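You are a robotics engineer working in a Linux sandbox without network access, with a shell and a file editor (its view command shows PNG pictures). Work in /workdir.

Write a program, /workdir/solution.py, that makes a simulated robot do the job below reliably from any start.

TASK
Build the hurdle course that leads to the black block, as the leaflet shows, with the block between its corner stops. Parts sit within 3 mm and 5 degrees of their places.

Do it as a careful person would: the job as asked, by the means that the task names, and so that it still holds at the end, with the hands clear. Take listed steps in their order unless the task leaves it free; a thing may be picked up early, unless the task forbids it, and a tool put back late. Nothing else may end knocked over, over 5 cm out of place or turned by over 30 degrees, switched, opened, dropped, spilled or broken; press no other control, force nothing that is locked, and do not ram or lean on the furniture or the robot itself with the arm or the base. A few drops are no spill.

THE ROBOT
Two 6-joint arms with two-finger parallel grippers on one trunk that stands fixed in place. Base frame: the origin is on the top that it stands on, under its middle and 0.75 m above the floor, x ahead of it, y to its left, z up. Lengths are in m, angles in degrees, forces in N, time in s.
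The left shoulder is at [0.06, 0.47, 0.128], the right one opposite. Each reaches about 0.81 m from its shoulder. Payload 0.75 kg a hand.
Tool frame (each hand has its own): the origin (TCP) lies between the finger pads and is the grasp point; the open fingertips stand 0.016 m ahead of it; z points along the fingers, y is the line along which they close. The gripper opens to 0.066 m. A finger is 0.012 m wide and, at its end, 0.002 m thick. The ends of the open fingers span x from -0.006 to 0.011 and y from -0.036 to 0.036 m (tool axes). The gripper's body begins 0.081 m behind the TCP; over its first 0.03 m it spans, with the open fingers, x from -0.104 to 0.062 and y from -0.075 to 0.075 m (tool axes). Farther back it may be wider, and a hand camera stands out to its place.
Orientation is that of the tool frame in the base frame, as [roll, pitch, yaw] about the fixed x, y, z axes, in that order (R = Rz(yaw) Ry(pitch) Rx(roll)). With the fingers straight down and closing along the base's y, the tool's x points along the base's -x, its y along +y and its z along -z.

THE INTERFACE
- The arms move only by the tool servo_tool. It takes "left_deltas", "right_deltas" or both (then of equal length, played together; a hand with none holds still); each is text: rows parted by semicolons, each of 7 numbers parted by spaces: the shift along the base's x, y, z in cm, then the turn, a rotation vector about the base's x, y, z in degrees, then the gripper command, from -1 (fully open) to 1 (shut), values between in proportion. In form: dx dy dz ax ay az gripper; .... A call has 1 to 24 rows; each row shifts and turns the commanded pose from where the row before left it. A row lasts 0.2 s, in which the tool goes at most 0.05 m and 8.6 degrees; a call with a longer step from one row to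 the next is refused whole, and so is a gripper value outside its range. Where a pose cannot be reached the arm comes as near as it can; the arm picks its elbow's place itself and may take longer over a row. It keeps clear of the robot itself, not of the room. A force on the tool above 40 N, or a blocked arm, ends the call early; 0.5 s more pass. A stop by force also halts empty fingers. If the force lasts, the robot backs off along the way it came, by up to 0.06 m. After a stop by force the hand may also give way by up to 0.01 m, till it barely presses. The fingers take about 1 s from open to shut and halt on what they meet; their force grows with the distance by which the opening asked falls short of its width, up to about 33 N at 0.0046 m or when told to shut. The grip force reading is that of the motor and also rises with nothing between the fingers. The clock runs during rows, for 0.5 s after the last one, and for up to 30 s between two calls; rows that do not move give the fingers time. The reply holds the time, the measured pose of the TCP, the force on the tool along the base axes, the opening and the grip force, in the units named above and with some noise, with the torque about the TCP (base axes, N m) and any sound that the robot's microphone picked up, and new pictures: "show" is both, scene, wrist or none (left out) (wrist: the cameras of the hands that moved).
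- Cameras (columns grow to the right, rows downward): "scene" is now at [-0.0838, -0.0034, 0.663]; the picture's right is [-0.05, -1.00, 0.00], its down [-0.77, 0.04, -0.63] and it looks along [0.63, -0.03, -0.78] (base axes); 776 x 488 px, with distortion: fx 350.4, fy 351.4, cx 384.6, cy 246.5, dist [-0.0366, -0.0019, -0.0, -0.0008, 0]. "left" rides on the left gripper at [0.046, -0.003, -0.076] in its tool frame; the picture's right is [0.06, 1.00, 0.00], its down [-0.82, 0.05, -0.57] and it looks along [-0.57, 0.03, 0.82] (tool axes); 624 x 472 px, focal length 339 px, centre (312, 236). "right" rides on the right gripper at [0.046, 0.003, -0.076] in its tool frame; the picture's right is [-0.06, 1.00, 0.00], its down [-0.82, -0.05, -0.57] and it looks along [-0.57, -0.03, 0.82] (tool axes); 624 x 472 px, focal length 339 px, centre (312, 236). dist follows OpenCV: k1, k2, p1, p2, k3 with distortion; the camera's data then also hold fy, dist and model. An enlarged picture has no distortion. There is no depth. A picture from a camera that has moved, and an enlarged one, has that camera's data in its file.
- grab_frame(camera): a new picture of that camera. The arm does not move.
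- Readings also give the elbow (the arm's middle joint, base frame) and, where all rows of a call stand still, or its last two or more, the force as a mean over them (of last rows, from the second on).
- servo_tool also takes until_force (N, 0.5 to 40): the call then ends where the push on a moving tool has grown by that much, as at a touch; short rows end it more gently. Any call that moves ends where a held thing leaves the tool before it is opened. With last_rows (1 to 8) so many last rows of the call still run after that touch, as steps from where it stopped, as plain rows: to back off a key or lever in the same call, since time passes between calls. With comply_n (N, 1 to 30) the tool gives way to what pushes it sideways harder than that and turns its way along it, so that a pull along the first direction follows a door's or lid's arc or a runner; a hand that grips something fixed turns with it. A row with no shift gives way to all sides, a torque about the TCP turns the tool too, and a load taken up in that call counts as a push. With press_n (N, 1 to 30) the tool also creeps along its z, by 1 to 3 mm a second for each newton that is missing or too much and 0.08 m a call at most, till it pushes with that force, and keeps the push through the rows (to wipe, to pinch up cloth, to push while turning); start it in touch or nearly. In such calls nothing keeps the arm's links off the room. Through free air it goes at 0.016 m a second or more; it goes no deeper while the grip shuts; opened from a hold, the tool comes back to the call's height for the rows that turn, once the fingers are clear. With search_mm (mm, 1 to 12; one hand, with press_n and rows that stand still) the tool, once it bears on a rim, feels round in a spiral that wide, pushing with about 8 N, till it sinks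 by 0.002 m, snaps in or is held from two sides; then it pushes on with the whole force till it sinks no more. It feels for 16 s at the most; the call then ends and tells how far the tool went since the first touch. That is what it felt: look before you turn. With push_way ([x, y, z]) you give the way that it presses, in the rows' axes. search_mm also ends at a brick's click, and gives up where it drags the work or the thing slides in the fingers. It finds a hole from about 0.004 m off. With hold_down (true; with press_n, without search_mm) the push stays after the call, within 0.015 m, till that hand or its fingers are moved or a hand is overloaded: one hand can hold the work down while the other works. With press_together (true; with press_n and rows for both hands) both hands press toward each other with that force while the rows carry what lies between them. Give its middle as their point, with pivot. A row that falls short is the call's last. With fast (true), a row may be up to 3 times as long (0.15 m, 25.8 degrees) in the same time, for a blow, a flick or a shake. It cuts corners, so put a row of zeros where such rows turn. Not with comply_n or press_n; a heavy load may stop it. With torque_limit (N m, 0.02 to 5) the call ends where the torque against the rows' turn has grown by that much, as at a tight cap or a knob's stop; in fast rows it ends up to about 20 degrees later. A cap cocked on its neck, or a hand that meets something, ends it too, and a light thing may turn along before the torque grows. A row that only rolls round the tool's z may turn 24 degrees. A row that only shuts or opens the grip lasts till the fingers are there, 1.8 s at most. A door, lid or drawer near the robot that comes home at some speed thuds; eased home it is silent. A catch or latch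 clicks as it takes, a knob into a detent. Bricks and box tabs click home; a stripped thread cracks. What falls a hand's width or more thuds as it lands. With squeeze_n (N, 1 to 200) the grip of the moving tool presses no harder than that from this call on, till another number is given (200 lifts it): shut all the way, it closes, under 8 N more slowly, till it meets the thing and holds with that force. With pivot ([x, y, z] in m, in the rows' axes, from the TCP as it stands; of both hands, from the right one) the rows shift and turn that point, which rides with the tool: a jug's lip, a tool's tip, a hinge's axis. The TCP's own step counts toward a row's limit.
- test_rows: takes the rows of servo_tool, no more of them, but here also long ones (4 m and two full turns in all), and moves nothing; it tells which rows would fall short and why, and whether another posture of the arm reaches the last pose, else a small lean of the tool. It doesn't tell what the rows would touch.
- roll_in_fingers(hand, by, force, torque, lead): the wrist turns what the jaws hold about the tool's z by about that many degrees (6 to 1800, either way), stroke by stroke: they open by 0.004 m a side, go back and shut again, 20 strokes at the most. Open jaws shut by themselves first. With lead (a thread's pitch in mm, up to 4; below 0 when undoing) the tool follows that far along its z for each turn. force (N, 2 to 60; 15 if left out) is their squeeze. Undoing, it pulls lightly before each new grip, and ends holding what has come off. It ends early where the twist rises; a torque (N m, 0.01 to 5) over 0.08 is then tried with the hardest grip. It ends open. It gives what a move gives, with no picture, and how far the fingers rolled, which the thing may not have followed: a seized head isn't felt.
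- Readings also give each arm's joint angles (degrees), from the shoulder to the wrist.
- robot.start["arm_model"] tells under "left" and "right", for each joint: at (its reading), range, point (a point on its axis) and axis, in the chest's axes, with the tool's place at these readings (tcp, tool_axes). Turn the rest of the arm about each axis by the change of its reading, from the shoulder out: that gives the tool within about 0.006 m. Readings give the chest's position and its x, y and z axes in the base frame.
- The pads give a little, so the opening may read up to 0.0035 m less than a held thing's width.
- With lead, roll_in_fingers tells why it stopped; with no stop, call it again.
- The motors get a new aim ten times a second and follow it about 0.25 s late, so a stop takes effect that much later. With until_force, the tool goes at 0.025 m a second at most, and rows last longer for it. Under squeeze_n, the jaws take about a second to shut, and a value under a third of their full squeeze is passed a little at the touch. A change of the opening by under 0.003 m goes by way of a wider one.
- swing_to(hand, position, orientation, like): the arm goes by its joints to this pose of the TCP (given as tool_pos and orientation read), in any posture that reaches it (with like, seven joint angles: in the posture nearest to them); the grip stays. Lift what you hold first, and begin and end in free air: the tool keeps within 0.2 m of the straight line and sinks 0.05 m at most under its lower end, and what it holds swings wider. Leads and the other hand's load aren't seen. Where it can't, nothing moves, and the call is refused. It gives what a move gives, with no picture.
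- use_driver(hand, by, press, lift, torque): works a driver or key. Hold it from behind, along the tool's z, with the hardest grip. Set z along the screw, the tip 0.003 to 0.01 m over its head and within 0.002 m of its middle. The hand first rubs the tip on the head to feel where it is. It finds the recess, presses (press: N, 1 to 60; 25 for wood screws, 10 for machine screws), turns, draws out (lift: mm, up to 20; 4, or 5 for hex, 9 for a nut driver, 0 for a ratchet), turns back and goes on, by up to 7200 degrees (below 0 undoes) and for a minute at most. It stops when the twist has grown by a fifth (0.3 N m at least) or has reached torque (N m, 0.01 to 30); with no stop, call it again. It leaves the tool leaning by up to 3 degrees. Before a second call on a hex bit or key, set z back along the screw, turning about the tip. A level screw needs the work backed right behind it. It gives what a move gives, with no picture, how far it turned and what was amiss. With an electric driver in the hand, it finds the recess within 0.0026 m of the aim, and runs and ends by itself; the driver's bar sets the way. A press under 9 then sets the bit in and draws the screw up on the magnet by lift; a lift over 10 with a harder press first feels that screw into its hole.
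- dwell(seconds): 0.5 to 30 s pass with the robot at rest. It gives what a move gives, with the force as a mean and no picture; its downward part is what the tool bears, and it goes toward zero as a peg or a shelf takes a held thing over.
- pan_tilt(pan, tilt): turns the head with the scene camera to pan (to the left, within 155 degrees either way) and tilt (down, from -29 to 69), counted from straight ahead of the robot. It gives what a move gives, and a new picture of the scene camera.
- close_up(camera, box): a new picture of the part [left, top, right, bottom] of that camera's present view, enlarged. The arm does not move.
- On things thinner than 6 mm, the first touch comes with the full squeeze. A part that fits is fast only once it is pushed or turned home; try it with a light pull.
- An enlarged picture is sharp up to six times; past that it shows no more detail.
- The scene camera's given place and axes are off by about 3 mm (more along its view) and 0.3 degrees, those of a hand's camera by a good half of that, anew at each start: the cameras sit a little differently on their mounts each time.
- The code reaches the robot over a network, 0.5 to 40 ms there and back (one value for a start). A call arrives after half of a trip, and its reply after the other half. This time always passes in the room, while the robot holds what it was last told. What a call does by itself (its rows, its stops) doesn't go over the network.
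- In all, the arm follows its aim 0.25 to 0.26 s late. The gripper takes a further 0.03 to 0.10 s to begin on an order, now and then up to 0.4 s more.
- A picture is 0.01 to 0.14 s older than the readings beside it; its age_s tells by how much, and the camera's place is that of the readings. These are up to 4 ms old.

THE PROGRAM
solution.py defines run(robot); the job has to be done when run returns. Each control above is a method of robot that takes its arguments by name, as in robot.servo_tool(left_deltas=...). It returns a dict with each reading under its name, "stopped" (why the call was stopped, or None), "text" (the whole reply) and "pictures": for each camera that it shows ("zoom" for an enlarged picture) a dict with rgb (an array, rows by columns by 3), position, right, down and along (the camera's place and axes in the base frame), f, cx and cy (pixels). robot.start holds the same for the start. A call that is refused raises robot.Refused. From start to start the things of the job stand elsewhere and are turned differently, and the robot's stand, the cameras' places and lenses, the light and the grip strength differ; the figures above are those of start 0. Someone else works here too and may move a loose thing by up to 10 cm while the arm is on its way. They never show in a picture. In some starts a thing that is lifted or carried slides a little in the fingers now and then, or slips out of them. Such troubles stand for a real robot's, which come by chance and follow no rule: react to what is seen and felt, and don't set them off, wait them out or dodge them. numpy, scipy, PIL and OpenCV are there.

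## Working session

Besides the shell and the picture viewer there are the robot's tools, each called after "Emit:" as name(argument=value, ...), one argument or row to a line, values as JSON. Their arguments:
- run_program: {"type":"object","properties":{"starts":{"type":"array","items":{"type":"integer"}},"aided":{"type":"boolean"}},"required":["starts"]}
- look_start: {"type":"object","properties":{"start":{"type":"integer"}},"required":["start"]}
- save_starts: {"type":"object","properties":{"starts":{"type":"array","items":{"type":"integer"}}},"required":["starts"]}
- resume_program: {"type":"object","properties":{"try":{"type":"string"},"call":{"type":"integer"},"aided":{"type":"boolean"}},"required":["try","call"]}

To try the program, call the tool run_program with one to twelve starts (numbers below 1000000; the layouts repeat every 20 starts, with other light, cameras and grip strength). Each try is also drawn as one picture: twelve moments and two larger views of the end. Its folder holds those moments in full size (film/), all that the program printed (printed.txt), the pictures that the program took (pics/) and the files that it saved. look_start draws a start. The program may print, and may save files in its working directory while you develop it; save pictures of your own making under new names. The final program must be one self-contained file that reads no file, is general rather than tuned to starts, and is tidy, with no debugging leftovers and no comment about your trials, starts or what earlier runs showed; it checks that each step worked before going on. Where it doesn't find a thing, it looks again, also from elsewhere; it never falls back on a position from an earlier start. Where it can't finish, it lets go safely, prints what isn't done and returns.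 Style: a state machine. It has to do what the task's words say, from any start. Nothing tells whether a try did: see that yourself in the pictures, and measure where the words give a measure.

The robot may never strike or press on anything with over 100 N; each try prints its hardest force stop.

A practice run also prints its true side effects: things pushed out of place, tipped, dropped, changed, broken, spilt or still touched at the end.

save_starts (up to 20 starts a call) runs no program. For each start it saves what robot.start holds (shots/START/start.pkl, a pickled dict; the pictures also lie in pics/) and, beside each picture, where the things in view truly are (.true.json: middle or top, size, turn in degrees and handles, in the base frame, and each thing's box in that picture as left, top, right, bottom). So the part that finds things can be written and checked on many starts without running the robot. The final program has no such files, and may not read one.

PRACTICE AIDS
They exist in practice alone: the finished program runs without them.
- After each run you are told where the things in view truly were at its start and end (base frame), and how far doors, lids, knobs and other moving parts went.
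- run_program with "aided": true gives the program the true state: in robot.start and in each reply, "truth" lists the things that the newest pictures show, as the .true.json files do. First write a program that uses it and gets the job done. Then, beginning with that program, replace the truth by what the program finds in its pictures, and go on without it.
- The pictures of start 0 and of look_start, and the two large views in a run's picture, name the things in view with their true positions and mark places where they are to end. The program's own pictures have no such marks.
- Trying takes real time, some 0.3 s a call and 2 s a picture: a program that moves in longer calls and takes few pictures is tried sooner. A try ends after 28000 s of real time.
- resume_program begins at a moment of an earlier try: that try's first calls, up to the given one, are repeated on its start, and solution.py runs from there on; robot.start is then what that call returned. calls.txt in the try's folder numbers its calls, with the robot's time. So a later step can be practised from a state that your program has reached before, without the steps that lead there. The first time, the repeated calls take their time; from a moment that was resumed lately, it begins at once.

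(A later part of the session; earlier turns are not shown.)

View /workdir/w/a.png

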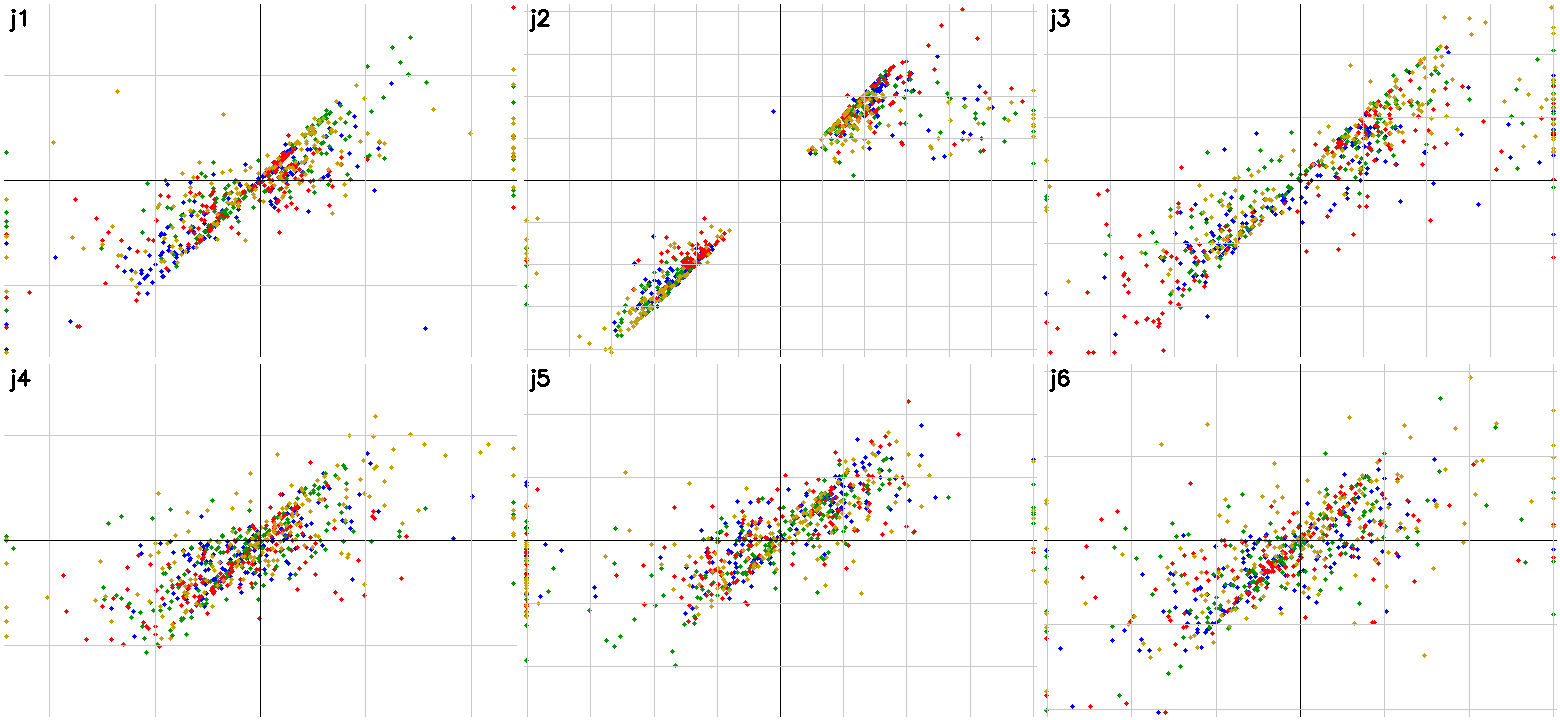

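```bash
cd /workdir && wc -l src/*.py && cat src/a_geometry.py src/b_kit.py
```

```text
  196 src/a_geometry.py
  204 src/b_kit.py
  363 src/c_vision.py
  274 src/d_arm.py
  326 src/e_world.py
  176 src/f_plan.py
  381 src/g_job.py
 1920 total
"""Builds the hurdle course of the leaflet with two arms.

The course plate is the measuring gauge: the head camera and both arms are calibrated on its
holes and markings. Parts are found by fitting their outlines, carried over in one or more
collision-checked grasps, measured in the hand, seated by feel and then checked by eye.
All poses are 4x4 matrices in the base frame, lengths in m and angles in rad.
"""
import itertools
from collections import Counter
from dataclasses import dataclass, field
from enum import Enum, auto
from functools import cached_property

import cv2
import numpy as np
from scipy.spatial import ConvexHull
from scipy.spatial.transform import Rotation

MM = 1e-3
DEG = np.pi / 180
UP = np.array([0.0, 0.0, 1.0])


# ---------------------------------------------------------------- poses and solids

def pose(position=(0, 0, 0), rotation=None):
    result = np.eye(4)
    result[:3, 3] = position
    if rotation is not None:
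        result[:3, :3] = rotation
    return result


def turn(axis, angle):
    """The pose that turns about the x, y or z axis (0, 1 or 2)."""
    i, j = (axis + 1) % 3, (axis + 2) % 3
    result = np.eye(4)
    result[i, i] = result[j, j] = np.cos(angle)
    result[j, i] = np.sin(angle)
    result[i, j] = -result[j, i]
    return result


def inverse(frame):
    return pose(-frame[:3, :3].T @ frame[:3, 3], frame[:3, :3].T)


def apply(frame, points):
    return np.asarray(points) @ frame[:3, :3].T + frame[:3, 3]


def unit(vectors):
    return vectors / (np.linalg.norm(vectors, axis=-1, keepdims=True) + 1e-12)


def spin(vector):
    return Rotation.from_rotvec(vector).as_matrix()


def spin_between(start, end):
    """The rotation vector, in the outer frame's axes, from one pose to another."""
    return Rotation.from_matrix(end[:3, :3] @ start[:3, :3].T).as_rotvec()


def angle_between(a, b):
    return float(np.arccos(np.clip(unit(np.asarray(a)) @ unit(np.asarray(b)), -1, 1)))


def nudged(frame, step, centre=(0, 0, 0)):
    """The frame turned by step[:3] about its own point centre and shifted by step[3:]."""
    rotation = spin(step[:3]) @ frame[:3, :3]
    return pose(apply(frame, centre) + step[3:] - rotation @ centre, rotation)


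def difference(start, end, centre=(0, 0, 0)):
    """The step for which nudged(start, step, centre) is end."""
    return np.r_[spin_between(start, end), apply(end, centre) - apply(start, centre)]


def shifted(frame, shift):
    return pose(shift) @ frame


def upright_turn(direction):
    """The smallest turn that makes a direction point up."""
    direction = unit(np.asarray(direction, float))
    axis = np.cross(direction, UP)
    axis = unit(axis) if np.linalg.norm(axis) > 1e-6 else np.array([1.0, 0.0, 0.0])
    return pose(rotation=spin(axis * angle_between(direction, UP)))


class Solid:
    """A convex piece: the hull of some points, with its edges rounded outward by a radius."""

    def __init__(self, points, radius=0.0, coloured=True):
        self.points, self.radius, self.coloured = np.asarray(points, float), radius, coloured
        hull = ConvexHull(self.points)
        self.planes = np.unique(hull.equations.round(7), axis=0)
        self.centre = self.points.mean(0)
        self.size = np.linalg.norm(self.points - self.centre, axis=1).max() + radius
        edges = [(sorted(set(corners) & set(hull.simplices[other])), face, other)
                 for face, corners in enumerate(hull.simplices) for other in hull.neighbors[face]
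                 if other > face and hull.equations[face, :3] @ hull.equations[other, :3] < 0.99999]
        self.ends = self.points[[edge[0] for edge in edges]]
        self.sides = hull.equations[[edge[1:] for edge in edges]]

    def depth(self, points):
        """How far points lie inside the piece (below zero outside)."""
        return self.radius - (points @ self.planes[:, :3].T + self.planes[:, 3]).max(-1)

    def pierced(self, eye, points, margin=0.0):
        """Where the rays eye -> points enter the piece, in ray lengths (inf where they miss)."""
        room = 0.55 * self.radius + margin - (self.planes[:, :3] @ eye + self.planes[:, 3])
        slope = (points - eye) @ self.planes[:, :3].T
        cut = room / np.where(abs(slope) < 1e-12, 1e-12, slope)
        enter = np.where(slope <= -1e-12, cut, -np.inf).max(1)
        leave = np.where(slope > -1e-12, cut, np.inf).min(1)
        return np.where((enter < leave) & (leave > 0), enter, np.inf)

    def rim(self, eye, spacing):
        """Points on the outline as seen from eye, with their outward directions."""
        facing = self.sides[..., :3] @ eye + self.sides[..., 3] > 0
        chosen = facing[:, 0] != facing[:, 1]
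        start, run = self.ends[chosen, 0], self.ends[chosen, 1] - self.ends[chosen, 0]
        outward = unit(np.cross(run, start - eye))
        outward *= np.sign(((start - self.centre) * outward).sum(1))[:, None]
        seen = np.linalg.norm(np.cross(run, unit(start + run / 2 - eye)), axis=1)
        count = np.floor(seen / spacing + 0.6).astype(int)
        edge = np.repeat(np.arange(len(count)), count)
        share = (np.arange(len(edge)) - (np.cumsum(count) - count)[edge] + 0.7) / (count[edge] + 0.4)
        return start[edge] + run[edge] * share[:, None] + outward[edge] * self.radius, outward[edge]


def box_points(low, high):
    return np.array(list(itertools.product(*zip(low, high))), float)


def block_solid(low, high, radius=0.0):
    """A box given in mm."""
    return Solid(box_points(np.add(low, radius), np.subtract(high, radius)) * MM, radius * MM)


def round_points(profile, sides=28):
    """A turned shape about z from (height, radius) pairs in mm."""
    angles = np.arange(sides) * 2 * np.pi / sides
    return np.array([(r * np.cos(a), r * np.sin(a), z) for z, r in profile for a in angles]) * MM


def surface_points(points, spacing):
    """Points spread over the hull of some points, its corners included."""
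    hull = ConvexHull(points)
    spread = []
    for a, b, c in points[hull.simplices]:
        count = int(2 * max(np.linalg.norm(side) for side in (a - b, b - c, c - a)) / spacing) + 1
        shares = np.array([(i, j) for i in range(count + 1) for j in range(count + 1 - i)]) / count
        spread.append(a + shares @ np.array([b - a, c - a]))
    spread = np.vstack([points[hull.vertices]] + spread)
    return spread[np.unique(np.round(spread / spacing), axis=0, return_index=True)[1]]


class Shape:
    """A part's body, made of convex pieces. Marks are colour borders on its surface."""

    def __init__(self, colour, solids, marks=None):
        self.colour, self.solids, self.marks = colour, solids, marks
        signs = box_points((-1, -1, -1), (1, 1, 1)) / np.sqrt(3)
        self.corners = [(s.points[:, None] + signs * s.radius).reshape(-1, 3) if s.radius else s.points
                        for s in solids]
        self.hull = np.vstack(self.corners)
        self.hull = self.hull[ConvexHull(self.hull).vertices]
        self.centre = (self.hull.min(0) + self.hull.max(0)) / 2
        self.size = np.linalg.norm(self.hull - self.centre, axis=1).max()

    @cached_property
    def cloud(self):
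        return np.vstack([surface_points(corners, max(4 * MM, self.size / 10)) for corners in self.corners])

    def outline(self, eye, spacing):
        """Points where the part's colour ends as seen from eye, with the directions out of it."""
        found = []
        for solid in self.solids:
            if solid.coloured:
                points, outward = solid.rim(eye, spacing)
                free = np.ones(len(points), bool)
                for other in self.solids:
                    if other is not solid:
                        free &= np.isinf(other.pierced(eye, points + outward * 0.25 * MM))
                found.append((points[free], outward[free]))
        if self.marks is not None:
            points, outward, normals = self.marks
            facing = (unit(eye - points) * normals).sum(1) > 0.45
            found.append((points[facing], outward[facing]))
        return np.vstack([f[0] for f in found]), np.vstack([f[1] for f in found])

    def lowest(self, frame):
        return apply(frame, self.hull)[:, 2].min()
# ---------------------------------------------------------------- the hand, in the tool frame

OPEN = 66 * MM
FINGERTIP = 16 * MM
PAD_MIDDLE = 3 * MM
FINGER_SECTIONS = [(16, -1.5, 8.5, 2), (6, -6, 11, 6), (-45, -27, 31, 30), (-81, -30, 34, 32)]
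FINGERS = {side: Solid(np.array([(x, side * y, z) for z, low, high, thickness in FINGER_SECTIONS
                                 for x in (low, high) for y in (0, thickness)]) * MM) for side in (-1, 1)}
HAND_BODY = [block_solid((-38, -77, -115), (40, 77, -79)), block_solid((-106, -26, -142), (-30, 26, -82)),
             block_solid((38, -13, -102), (66, 13, -69)), block_solid((-42, -40, -235), (42, 40, -115))]
BODY_CLOUD = np.vstack([surface_points(solid.points, 13 * MM) for solid in HAND_BODY])
FINGER_CLOUDS = {side: np.vstack([fine[fine[:, 2] > -10 * MM], coarse[coarse[:, 2] <= -10 * MM]])
                 for side, finger in FINGERS.items()
                 for fine, coarse in [(surface_points(finger.points, 3 * MM), surface_points(finger.points, 9 * MM))]}


def hand_solids(tool, opening):
    fingers = [(finger, tool @ pose((0, side * opening / 2, 0))) for side, finger in FINGERS.items()]
    return fingers + [(solid, tool) for solid in HAND_BODY]


def finger_cloud(opening):
    return np.vstack([cloud + (0, side * opening / 2, 0) for side, cloud in FINGER_CLOUDS.items()])


# ---------------------------------------------------------------- the kit, measured in mm

PLATE_TOP = 18 * MM
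PEG_LENGTH = 11 * MM
HOLDER_DEPTH = 10.7 * MM
HOLE_HALF = 6.06
START_HOLE = (0.0, 142.2)
STOP_HOLES = [(-58.95, -140.4), (58.95, -140.4), (58.95, -75.2), (-58.95, -75.2)]
BLOCK_PLACE = (0.0, -107.8)
POST_X = 59.0
HURDLES = {'blue': (-23.8, 104.6), 'yellow': (36.2, 76.6), 'green': (96.2, 48.6)}
BAR_OVER_POST = 2.0
HOLES = [START_HOLE] + STOP_HOLES + [(side * POST_X, y) for y, _ in HURDLES.values() for side in (-1, 1)]

PEG = Solid(np.vstack([box_points((-5.73, -5.73, -10), (5.73, 5.73, 0.5)),
                       box_points((-4.73, -4.73, -11), (4.73, 4.73, -10.9))]) * MM)
PLATE = Shape('grey', [block_solid((-85, -170, 0), (85, 170, 18))])
BOARD = Shape('wood', [block_solid((-135, -135, 0), (135, 135, 8))])
RACKS = [block_solid((x - 4, -36, 8), (x + 4, 114, 17)) for x in (6, -84)]
BOARD_FITTINGS = [[block_solid((x - 12.5, y - 12.5, 8), (x + 12.5, y + 12.5, 20)) for x, y in holders] + racks
                  for holders, racks in ((itertools.product((15, 85), (-85, 0, 85)), []),
                                         ([(88, 93.5), (88, 30), (88, -33.5), (88, -97), (-8, -97)], RACKS))]
LEAFLET = Shape('paper', [Solid(np.array([(x + t, y, z) for x, z in ((0, 0), (150, 262))
                                          for y in (-212, 212) for t in (0, 4)]) * MM)])
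CARTON = Shape('wood', [block_solid((0, -180, 0), (110, 180, 64)), block_solid((0, -58, 0), (106, 58, 200))])
BOTTLE = Shape('crimson', [Solid(round_points([(0, 35), (135, 37), (200, 18), (238, 17)], 16))])


def post_shape(colour, height):
    cheeks = [Solid(np.array([(x, side * y, height - z) for x in (-8.7, 8.7)
                              for y, z in ((8.7, 7.3), (8.7, 0.3), (6.8, 0.3), (2.2, 4.6), (2.1, 7.3))]) * MM, 0.3 * MM)
              for side in (-1, 1)]
    return Shape(colour, [PEG, block_solid((-9, -9, 0), (9, 9, height - 4.3), 0.3)] + cheeks)


def bar_shape():
    """Red and white stripes along x; the red ones' borders are marks."""
    along_x = turn(1, 90 * DEG)
    stripes = [Solid(apply(along_x, round_points([(start, 6), (start + 30, 6)], 16)), coloured=number % 2 == 0)
               for number, start in enumerate(range(-75, 75, 30))]
    ring = apply(along_x, round_points([(0, 1000)], 24))
    borders = ((-45, 1), (-15, -1), (15, 1), (45, -1))
    return Shape('red', stripes, (np.vstack([ring * 6 * MM + (x * MM, 0, 0) for x, _ in borders]),
                                  np.vstack([np.tile((way, 0.0, 0.0), (24, 1)) for _, way in borders]),
                                  np.tile(ring, (4, 1))))


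@dataclass
class Grasps:
    """Ways to hold a part: the tool in the part's frame, the width held and the way back to clear it."""
    frames: np.ndarray
    widths: np.ndarray
    backs: np.ndarray
    costs: np.ndarray


def grasp_back(shape, tool):
    return FINGERTIP - apply(inverse(tool), shape.hull)[:, 2].min() + 22 * MM


def grasps_of(shape, grips, tilts, favourite):
    """Tool frames all round each grip: (heading of the closing line, centre, width, overreach, cost)."""
    found = []
    for heading, centre, width, overreach, cost in grips:
        for tilt in tilts:
            tool = (pose(np.array(centre) * MM) @ turn(2, heading * DEG) @ turn(1, (180 - tilt) * DEG)
                    @ pose((-PAD_MIDDLE, 0, overreach * MM - FINGERTIP)))
            solids = [entry for gap in (1, 8) for entry in hand_solids(tool, (width + gap) * MM)]
            if all(solid.depth(apply(inverse(frame), shape.cloud)).max() < (-8 * MM if solid in HAND_BODY else 0)
                   for solid, frame in solids):
                found.append((tool, width * MM, grasp_back(shape, tool),
                              cost + min(((tilt - favourite) / 30) ** 2, 2.0)))
    return Grasps(*(np.array(column) for column in zip(*found)))


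def quarter_turns(count):
    return [turn(2, k * 2 * np.pi / count) for k in range(count)]


@dataclass(eq=False)
class Kind:
    """A sort of part. Rests are the directions of its own frame that can point up when it lies loose;
    set_downs are (direction up when let go, direction up when settled, cost)."""
    name: str
    count: int
    shape: Shape
    symmetries: list
    rests: list
    set_downs: list
    grips: list
    tilts: range = range(-180, 180, 10)
    favourite_tilt: float = 10
    yaw_step: float = 15
    sinks: float = PEG_LENGTH

    @cached_property
    def grasps(self):
        return grasps_of(self.shape, self.grips, self.tilts, self.favourite_tilt)

    @cached_property
    def resting_turns(self):
        """The ways it can lie, without those that look the same."""
        turns = []
        for rest, yaw in itertools.product(self.rests, np.arange(0, 360, self.yaw_step)):
            frame = turn(2, yaw * DEG) @ upright_turn(rest)
            twins = frame @ np.array(self.symmetries)
            if not turns or abs(twins[:, None] - np.array(turns)).max((2, 3)).min() > 1e-6:
                turns.append(frame)
        return turns


def tilted(roll, tilt):
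    """The direction that lies tilt degrees from z, toward the heading roll."""
    return (turn(2, roll * DEG) @ turn(1, tilt * DEG))[:3, 2]


def post_kind(colour, height):
    levels = [(max(height - 45, height * 0.55), 0.0), (height - 14, 0.5), ((height - 11) / 2, 1.0)]
    return Kind(f'{colour} post', 2, post_shape(colour, height), quarter_turns(2),
                [UP, -UP, tilted(0, 90), tilted(90, 90)],
                [(UP, UP, 1.0)] + [(tilted(roll, 90), tilted(roll, 90), 0.0) for roll in (0, 90)],
                [(heading, (0, 0, level), 18, overreach, cost + extra) for heading in (0, 90)
                 for level, cost in levels for overreach, extra in ((12, 0.0), (6, 0.4))], yaw_step=10)


TIPPED = tilted(225, 40)
STOP = Kind('corner stop', 4,
            Shape('orange', [PEG, block_solid((-6, -6, 0), (22, 5.9, 16), 1.4),
                             block_solid((-6, -6, 0), (5.9, 22, 16), 1.4)]),
            quarter_turns(1), [UP, TIPPED, -UP, tilted(0, 90), tilted(90, 90), tilted(225, 90)],
            [(TIPPED, TIPPED, 0.5)] + [(tilted(roll, tilt), tilted(roll, 90), cost)
                                       for roll in (0, 90) for tilt, cost in ((90, 0.0), (110, 1.0))],
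            [(heading + flip, centre, width, overreach, cost) for flip in (0, 180)
             for heading, centre, width, overreach, cost in (
                 (0, (0, 8, 8), 28, 5, 0.0), (90, (8, 0, 8), 28, 5, 0.0),
                 (0, (0, 8, 8), 28, 2.5, 1.2), (90, (8, 0, 8), 28, 2.5, 1.2),
                 (0, (17, 0, 8), 11.9, 4, 1.5), (90, (0, 17, 8), 11.9, 4, 1.5),
                 (0, (0, 0, -6.5), 11.5, 3, 2.0), (90, (0, 0, -6.5), 11.5, 3, 2.0))])
BLOCK = Kind('block', 1,
             Shape('black', [Solid(np.array([(x, side * y, z) for x in (-52, 52) for side in (-1, 1)
                                             for y, z in ((25.5, 0), (25.5, 72), (21.5, 76))]) * MM)]),
             quarter_turns(2), [UP, tilted(0, 90), tilted(90, 90)], [(UP, UP, 0.0)],
             [(0, (x, 0, z), 51, 14, cost) for x, z, cost in ((0, 56, 0.0), (-15, 56, 1.5), (15, 56, 1.5), (0, 38, 2.0))],
             favourite_tilt=0, yaw_step=6, sinks=16 * MM)
POSTS = {colour: post_kind(colour, height) for colour, (_, height) in HURDLES.items()}
CONE = Kind('start cone', 1, Shape('purple', [PEG, Solid(round_points([(0, 13), (14.4, 13), (34.6, 3.6)]))]),
            quarter_turns(4), [UP] + [tilted(roll, tilt) for roll in (0, 22, 45, 68) for tilt in (90, 114)],
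            [(UP, UP, 0.0)] + [(tilted(roll, 90), tilted(roll, 90), 1.0) for roll in range(0, 90, 15)],
            [(heading, (0, 0, 7.2), 26, overreach, cost) for heading in range(0, 90, 15)
             for overreach, cost in ((4.2, 0.0), (8, 0.2))], favourite_tilt=25)
BAR = Kind('bar', 3, bar_shape(),
           [turn(0, roll * DEG) @ flip for roll in range(0, 360, 10) for flip in quarter_turns(2)], [UP], [(UP, UP, 0.0)],
           [(0, (x, 0, 0), 12, 4, (x / 25) ** 2) for x in (0, -15, 15, -30, 30, -45, 45, -60, 60)],
           tilts=range(-30, 41, 10), favourite_tilt=0, yaw_step=3, sinks=5 * MM)
KINDS = [STOP, BLOCK, *POSTS.values(), CONE, BAR]


@dataclass(eq=False)
class Goal:
    """A place of the course; goals of one step may be filled in any order."""
    step: int
    kind: Kind
    frame: np.ndarray
    name: str


def course_goals(plate):
    """The places in the leaflet's order; the bars go from the lowest to the highest."""
    def at(x, y, height=0.0, yaw=0):
        return plate @ pose((x * MM, y * MM, PLATE_TOP + height * MM)) @ turn(2, yaw * DEG)

    steps = [[(STOP, at(*hole, yaw=90 * k), f'corner stop {k + 1}') for k, hole in enumerate(STOP_HOLES)],
             [(BLOCK, at(*BLOCK_PLACE), 'block')]]
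    steps += [[(POSTS[colour], at(side * POST_X, y), f'{word} {colour} post') for side, word in ((1, 'far'), (-1, 'near'))]
              for colour, (y, _) in HURDLES.items()]
    steps += [[(CONE, at(*START_HOLE), 'start cone')]]
    steps += [[(BAR, at(0, y, height + BAR_OVER_POST), f'bar on the {colour} posts')]
              for colour, (y, height) in reversed(HURDLES.items())]
    return [Goal(number, *entry) for number, step in enumerate(steps) for entry in step]
```

```bash
cd /workdir && cat src/c_vision.py
```

```text
# ---------------------------------------------------------------- pictures

HUES = {'orange': (20, 8.5, 0.50), 'yellow': (48, 8, 0.55), 'green': (118, 38, 0.26),
        'blue': (220, 18, 0.36), 'purple': (272, 28, 0.22), 'red': (3, 11, 0.40),
        'crimson': (-4, 16, 0.45), 'wood': (34, 12, 0.19)}


def sample(image, pixels):
    """Bilinear samples of an image at pixels (..., 2); zero outside it."""
    flat = pixels.reshape(-1, 2).astype(np.float32)
    padded = np.vstack([flat, np.zeros((-len(flat) % 1024, 2), np.float32)]).reshape(-1, 1024, 2)
    values = cv2.remap(image, padded, None, cv2.INTER_LINEAR, borderMode=cv2.BORDER_CONSTANT)
    return values.reshape((-1,) + image.shape[2:])[:len(flat)].reshape(pixels.shape[:-1] + image.shape[2:])


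def ramp(values, middle, width):
    return np.clip((values - middle) / width + 0.5, 0, 1)


def told_pose(picture):
    """The camera's pose as the robot tells it."""
    u, _, v = np.linalg.svd(np.stack([picture['right'], picture['down'], picture['along']], 1))
    return pose(picture['position'], u @ v)


def white_of(picture):
    """The colour that the table cloth has in a picture."""
    pixels = picture['rgb'].reshape(-1, 3).astype(np.float32)
    pale = pixels[(pixels.max(1) > 70) & (pixels.max(1) < 252) & (pixels.min(1) > 0.62 * pixels.max(1))]
    if len(pale) < 500:
        return np.full(3, 180.0)
    return np.median(pale / pale.mean(1, keepdims=True), 0) * np.percentile(pale.mean(1), 90)


def enlarged(robot, camera, picture, frame, point, half_width):
    """A new picture of what lies within half_width (m) of a point, for a camera at a pose with a picture's lens."""
    size = np.array(picture['rgb'].shape[1::-1])
    local = apply(inverse(frame), point)
    depth = max(local[2], 0.03)
    flat = local[:2] / depth
    first, second = picture.get('dist', (0, 0))[:2]
    middle = flat * (1 + first * (flat @ flat) + second * (flat @ flat) ** 2) * picture['f'] + (picture['cx'], picture['cy'])
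    half = size * np.clip(half_width * picture['f'] / depth / size[1], 1 / 12, 0.499)
    middle = np.clip(middle, half, size - half)
    return robot.close_up(camera=camera, box=[round(value) for value in (*(middle - half), *(middle + half))])['pictures']['zoom']


class View:
    """A picture without distortion, with the camera's pose and the solids that hide things in it."""

    def __init__(self, picture, frame, white, screens=(), slack=0.2 * MM):
        self.rgb = cv2.GaussianBlur(picture['rgb'].astype(np.float32), (0, 0), 0.8) / np.float32(white)
        self.focal, self.middle = picture['f'], np.array([picture['cx'], picture['cy']]) - 0.5
        self.frame, self.screens, self.slack = frame, list(screens), slack
        self.height, self.width = self.rgb.shape[:2]
        self.maps = {}

    @cached_property
    def grey(self):
        return self.rgb.mean(2)

    @property
    def eye(self):
        return self.frame[:3, 3]

    def pixels_of(self, local):
        return local[..., :2] / np.maximum(local[..., 2:], 1e-3) * self.focal + self.middle

    def project(self, points):
        return self.pixels_of(apply(inverse(self.frame), points))

    def ground(self, pixels, height):
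        """The points at a height that the pixels show."""
        flat = (np.asarray(pixels, float) - self.middle) / self.focal
        rays = np.concatenate([flat, np.ones_like(flat[..., :1])], -1) @ self.frame[:3, :3].T
        return self.eye + rays * ((height - self.eye[2]) / np.minimum(rays[..., 2:], -1e-3))

    def scale_at(self, point):
        """Pixels to the metre at a point."""
        return self.focal / max((point - self.eye) @ self.frame[:3, 2], 0.02)

    def shows(self, points, border=3, margin=1.0 * MM):
        """Which points lie in the picture and not behind a screen."""
        local = apply(inverse(self.frame), points)
        pixels = self.pixels_of(local)
        seen = (local[:, 2] > 0.015) & (pixels > border).all(1)
        seen &= (pixels < np.array([self.width, self.height]) - 1 - border).all(1)
        lengths = np.linalg.norm(points - self.eye, axis=1)
        rays = (points - self.eye) / lengths[:, None]
        for solid, frame in self.screens:
            centre = apply(frame, solid.centre) - self.eye
            if (centre @ centre - (rays @ centre) ** 2 < (solid.size + margin) ** 2).any():
                into = inverse(frame)
                entry = solid.pierced(apply(into, self.eye), apply(into, points), margin)
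                seen &= (1 - entry) * lengths < 2.5 * MM
        return seen

    def colour(self, name):
        """How surely each pixel has the named colour, 0 to 1."""
        if name not in self.maps:
            if 'hsv' not in self.maps:
                self.maps['hsv'] = cv2.cvtColor(self.rgb, cv2.COLOR_RGB2HSV)
            hue, saturation, value = cv2.split(self.maps['hsv'])
            if name == 'black':
                sure = ramp(-value, -0.33, 0.14) * ramp(-saturation * value, -0.075, 0.04)
            elif name == 'paper':
                sure = cv2.morphologyEx(ramp(value, 0.42, 0.15) * ramp(-saturation, -0.2, 0.1),
                                        cv2.MORPH_CLOSE, np.ones((41, 41), np.uint8))
            else:
                middle, spread, least = HUES[name]
                sure = ramp(-abs((hue - middle + 180) % 360 - 180), -spread, spread * 0.5)
                sure = sure * ramp(saturation, least, 0.14) * ramp(saturation * value, 0.045, 0.03)
            self.maps[name] = sure.astype(np.float32)
        return self.maps[name]


def across(view, points, outward):
    """Pixels of points and the unit directions in the picture that lead outward from them."""
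    pixels = view.project(points)
    along = view.project(points + np.cross(outward, unit(points - view.eye)) * 1e-4) - pixels
    normals = unit(along[:, ::-1] * [-1, 1])
    out = view.project(points + outward * 1e-4) - pixels
    return pixels, normals * np.sign((normals * out).sum(1))[:, None]


def profiles(image, pixels, normals, offsets):
    lines = pixels[:, None] + normals[:, None] * offsets[..., None]
    sideways = (normals[:, ::-1] * [-1, 1])[:, None]
    return sum(sample(image, lines + sideways * k) for k in (-1, 0, 1)) / 3


def summit(values, index):
    """The fraction of a step by which each row's peak lies beside its index."""
    rows = np.arange(len(values))
    before, at, after = values[rows, index - 1], values[rows, index], values[rows, index + 1]
    return np.clip(0.5 * (before - after) / np.minimum(before - 2 * at + after, -1e-9), -1, 1)


def colour_edges(view, colour, pixels, normals, reach):
    """Offsets along the normals to where a colour ends, and which of them were found."""
    band = int(np.clip(reach / 3, 3, 8))
    steps = np.arange(-np.ceil(reach) - band, np.ceil(reach) + band + 1)
    sums = np.cumsum(profiles(view.colour(colour), pixels, normals, steps[None]), 1)
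    inside = (sums[:, band:-band] - sums[:, :-2 * band]) / band
    drop = inside - (sums[:, 2 * band:] - sums[:, band:-band]) / band
    places = steps[band:-band] + 0.5
    best = (drop * np.exp(-0.5 * (places / reach) ** 2)).argmax(1)
    found = drop[np.arange(len(best)), best] > 0.4
    fine = places[best][:, None] + np.arange(-4, 4.1, 0.5)
    colours = profiles(view.rgb, pixels, normals, fine)
    contrast = np.linalg.norm(colours[:, 4:] - colours[:, :-4], axis=2)
    peak = contrast[:, 1:-1].argmax(1) + 1
    offsets = fine[np.arange(len(peak)), peak + 2] + 0.5 * summit(contrast, peak)
    ends = pixels + normals * offsets[:, None]
    found &= (ends > 5).all(1) & (ends < np.array([view.width, view.height]) - 6).all(1)
    return offsets, found


def pixel_gradients(view, points, normals):
    """How many pixels each point moves along its normal for a metre's shift in the outer frame."""
    local = apply(inverse(view.frame), points)
    slope = np.c_[normals, -(normals * local[:, :2]).sum(1) / local[:, 2]] * (view.focal / local[:, 2:])
    return slope @ view.frame[:3, :3].T


# ---------------------------------------------------------------- fitting a part's outline

@dataclass
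class Fit:
    frame: np.ndarray
    match: float = 0.0
    count: int = 0
    matches: list = field(default_factory=list)
    spread: np.ndarray = field(default_factory=lambda: np.ones(6))


def outline_evidence(shape, frame, view, reach):
    """Outline points of the posed shape that a view shows, and the edges found near them."""
    points, outward = shape.outline(apply(inverse(frame), view.eye), max(1.2 * MM, shape.size / 25))
    placed = apply(frame, points)
    seen = view.shows(placed, border=6)
    if seen.sum() < 4:
        return None
    points, placed = points[seen], placed[seen]
    pixels, normals = across(view, placed, outward[seen] @ frame[:3, :3].T)
    scale = view.focal / apply(inverse(view.frame), placed)[:, 2]
    offsets, found = colour_edges(view, shape.colour, pixels, normals, max(reach * np.median(scale), 2))
    return points, pixels + normals * offsets[:, None], normals, scale, found


def fit_part(shape, guess, views, sigma, reaches=(4, 3, 2, 1.2, 0.8, 0.6), prior=None):
    """Fits a shape's pose to its outline in the views; sigma is the doubt about the prior pose."""
    frame, prior = guess, guess if prior is None else prior
    stiffness = np.diag(1 / np.square(sigma))
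    result = Fit(guess)
    for reach in np.array(reaches) * MM:
        evidence = [(view, outline_evidence(shape, frame, view, reach)) for view in views]
        for _ in range(3):
            normal, pull = stiffness.copy(), stiffness @ difference(frame, prior, shape.centre)
            hits, counts = [], []
            for view, seen in evidence:
                if seen is None:
                    hits.append(0)
                    counts.append(0)
                    continue
                points, ends, normals, scale, found = seen
                placed = apply(frame, points)
                gap = ((ends - view.project(placed)) * normals).sum(1) / scale
                slope = pixel_gradients(view, placed, normals) / scale[:, None]
                rows = np.c_[np.cross(placed - apply(frame, shape.centre), slope), slope, normals]
                trust = np.where(found, 1 / (1 + (gap / (0.35 * reach)) ** 2), 0)
                trust *= min(1.0, 30 / len(gap)) / (0.15 * MM) ** 2
                square, side = rows.T @ (rows * trust[:, None]), rows.T @ (trust * gap)
                loose = square[:6, 6:] @ np.linalg.inv(square[6:, 6:] + np.eye(2) / view.slack ** 2)
                normal += square[:6, :6] - loose @ square[6:, :6]
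                pull += side[:6] - loose @ side[6:]
                hits.append(int((found & (abs(gap) < 0.55 * MM + view.slack)).sum()))
                counts.append(len(gap))
            frame = nudged(frame, np.linalg.solve(normal, pull), shape.centre)
        result = Fit(frame, sum(hits) / max(sum(counts), 1), sum(hits),
                     [hit / max(count, 1) for hit, count in zip(hits, counts)],
                     np.sqrt(np.diag(np.linalg.inv(normal))))
    return result


def silhouette(shape, frame, view, zoom=1.0, origin=(0, 0), size=None):
    """The mask of the posed shape's coloured pieces, in a window of the view."""
    mask = np.zeros(size or (view.height, view.width), np.uint8)
    for solid, corners in zip(shape.solids, shape.corners):
        if solid.coloured:
            pixels = np.clip((view.project(apply(frame, corners)) - origin) * zoom, -4000, 4000)
            cv2.fillConvexPoly(mask, cv2.convexHull((pixels * 16).astype(np.int32)), 1, shift=4)
    return mask


def match_silhouettes(shape, view, frames, mask, wander):
    """Slides each posed silhouette over a colour mask; gives (score, moved pose), best first."""
    centre = apply(frames[0], shape.centre)
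    scale = view.scale_at(centre)
    zoom = min(1.0, 1 / (scale * max(0.7 * MM, shape.size / 40)))
    half = int(shape.size * 1.25 * scale * zoom) + 4
    spare = int(wander * scale * zoom) + 1
    middle = view.project(centre)
    warp = np.c_[np.eye(2) * zoom, half + spare - middle * zoom]
    window = cv2.warpAffine(cv2.GaussianBlur(mask, (0, 0), 0.4 / zoom), warp, (2 * (half + spare) + 1,) * 2)
    scored = []
    for frame in frames:
        point = apply(frame, shape.centre)
        body = silhouette(shape, frame, view, zoom, view.project(point) - half / zoom, (2 * half + 1,) * 2)
        halo = cv2.dilate(body, np.ones((7, 7), np.uint8))
        inside = cv2.matchTemplate(window, body.astype(np.float32), cv2.TM_CCORR)
        around = cv2.matchTemplate(window, halo.astype(np.float32), cv2.TM_CCORR)
        _, score, _, place = cv2.minMaxLoc(inside / (body.sum() + 1.5 * (around - inside) + 1))
        there = view.ground(middle + (np.array(place) - spare) / zoom, point[2])
        scored.append((score, shifted(frame, there - point)))
    return sorted(scored, key=lambda entry: -entry[0])


# ---------------------------------------------------------------- the plate as a gauge

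def plate_marks():
    """Edge points of the plate's holes and print, their outward directions and their mark's number."""
    square = np.array([(-1, -1), (1, -1), (1, 1), (-1, 1)])
    polygons = [np.array(hole) + square * HOLE_HALF for hole in HOLES]
    polygons += [np.array([0, 121.47 - 14.02 * k]) + square * [1.08, 3.94] for k in range(13)]
    polygons += [np.array([(6.66, -59.8), (-6.66, -59.8), (0, -73.56)])]
    points, outward, numbers = [], [], []
    for number, polygon in enumerate(polygons):
        for start, end in zip(polygon, np.roll(polygon, -1, 0)):
            length = np.linalg.norm(end - start)
            for share in (0.2, 0.4, 0.6, 0.8) if length > 10 else (0.3, 0.7) if length > 5 else (0.5,):
                points.append([*(start + (end - start) * share) * MM, PLATE_TOP])
                outward.append([(end - start)[1] / length, (start - end)[0] / length, 0])
                numbers.append(number)
    return np.array(points), np.array(outward), np.array(numbers)


MARK_POINTS, MARK_OUTWARD, MARK_NUMBERS = plate_marks()


def mark_edges(view, plate, reach):
    """The plate's mark points that a view shows, with the dark-to-light edges found near them."""
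    points = apply(plate, MARK_POINTS)
    pixels = view.project(points)
    along = view.project(points + np.cross(UP, MARK_OUTWARD) @ plate[:3, :3].T * 1e-4) - pixels
    normals = unit(along[:, ::-1] * [-1, 1])
    normals *= np.sign((normals * (view.project(points + MARK_OUTWARD @ plate[:3, :3].T * 1e-4)
                                   - pixels)).sum(1))[:, None]
    steps = np.arange(-reach - 2, reach + 2.01, 0.5)
    grey = profiles(view.grey, pixels, normals, steps[None])
    rise, places = grey[:, 4:] - grey[:, :-4], steps[2:-2]
    best = (rise * np.exp(-0.5 * (places / reach) ** 2))[:, 1:-1].argmax(1) + 1
    rows = np.arange(len(best))
    found = rise[rows, best] > np.maximum(0.12 * grey[rows, best + 4], 0.03)
    found &= rise[rows, best] >= np.maximum(rise[rows, best - 1], rise[rows, best + 1])
    seen = view.shows(points, border=reach + 3, margin=1.5 * MM)
    ends = pixels + normals * (places[best] + 0.5 * summit(rise, best))[:, None]
    return seen, seen & found, ends, normals


@dataclass
class Sighting:
    """A camera pose measured on the plate; weight is the inverse covariance of its difference()."""
    frame: np.ndarray
    weight: np.ndarray
    count: int
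    match: float


def sight_plate(views, plate, sigma, reaches=(8, 5, 3, 2, 2)):
    """Measures the pose of a camera from its views of the plate. The views keep their old pose."""
    prior = frame = views[0].frame
    stiffness = np.diag(1 / np.square(sigma))
    points = apply(plate, MARK_POINTS)
    for reach in reaches:
        for view in views:
            view.frame = frame
        evidence = [mark_edges(view, plate, reach) for view in views]
        for _ in range(3):
            weight, pull, count = np.zeros((6, 6)), np.zeros(6), 0
            for view, (_, found, ends, normals) in zip(views, evidence):
                view.frame = frame
                gap = ((ends - view.project(points)) * normals).sum(1)[found]
                slope = -pixel_gradients(view, points[found], normals[found])
                rows = np.c_[np.cross(points[found] - view.eye, slope), slope]
                trust = 1 / (1 + (gap / (0.25 * reach)) ** 2) / 0.6 ** 2
                weight += rows.T @ (rows * trust[:, None])
                pull += rows.T @ (trust * gap)
                count += int((abs(gap) < 1).sum())
            frame = nudged(frame, np.linalg.solve(weight + stiffness,
                                                  pull + stiffness @ difference(frame, prior)))
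    for view in views:
        view.frame = prior
    return Sighting(frame, weight, count, count / max(sum(seen.sum() for seen, *_ in evidence), 1))


def darkness(view, width):
    """How much darker than its surroundings each pixel is, for marks under width pixels wide."""
    around = cv2.morphologyEx(view.grey, cv2.MORPH_CLOSE, np.ones((width, width), np.uint8))
    return (np.clip((around - view.grey) / (around + 0.03) - 0.1, 0, 0.3) * (around > 0.22)).astype(np.float32)


def mark_probes():
    """Points in and just outside the plate's marks, with weights that reward dark marks."""
    points = np.vstack([MARK_POINTS - MARK_OUTWARD * np.where(MARK_NUMBERS < len(HOLES), 2.5, 1)[:, None] * MM,
                        MARK_POINTS + MARK_OUTWARD * 4.5 * MM])
    return points[::2], np.repeat([1.0, -1.0], len(MARK_POINTS))[::2]


def search_camera(view, plate, sigma, rng):
    """A rough camera pose, near the view's, that puts the plate's marks on dark spots."""
    probes, weights = mark_probes()
    local = apply(inverse(view.frame), apply(plate, probes))
    dark = darkness(view, 45)
    steps = rng.normal(size=(4000, 6)) * sigma
    for stage, blur in enumerate((4, 3, 2, 1.5, 1)):
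        moved = local @ spin(steps[:, :3]).transpose(0, 2, 1) + steps[:, None, 3:]
        scores = sample(cv2.GaussianBlur(dark, (0, 0), blur), view.pixels_of(moved)) @ weights
        best = steps[np.argsort(-scores)[:25]]
        steps = np.vstack([best, np.repeat(best, 40, 0) + rng.normal(size=(1000, 6)) * sigma * 0.3 * 0.7 ** stage])
    return view.frame @ inverse(pose(best[0, 3:], spin(best[0, :3])))
```

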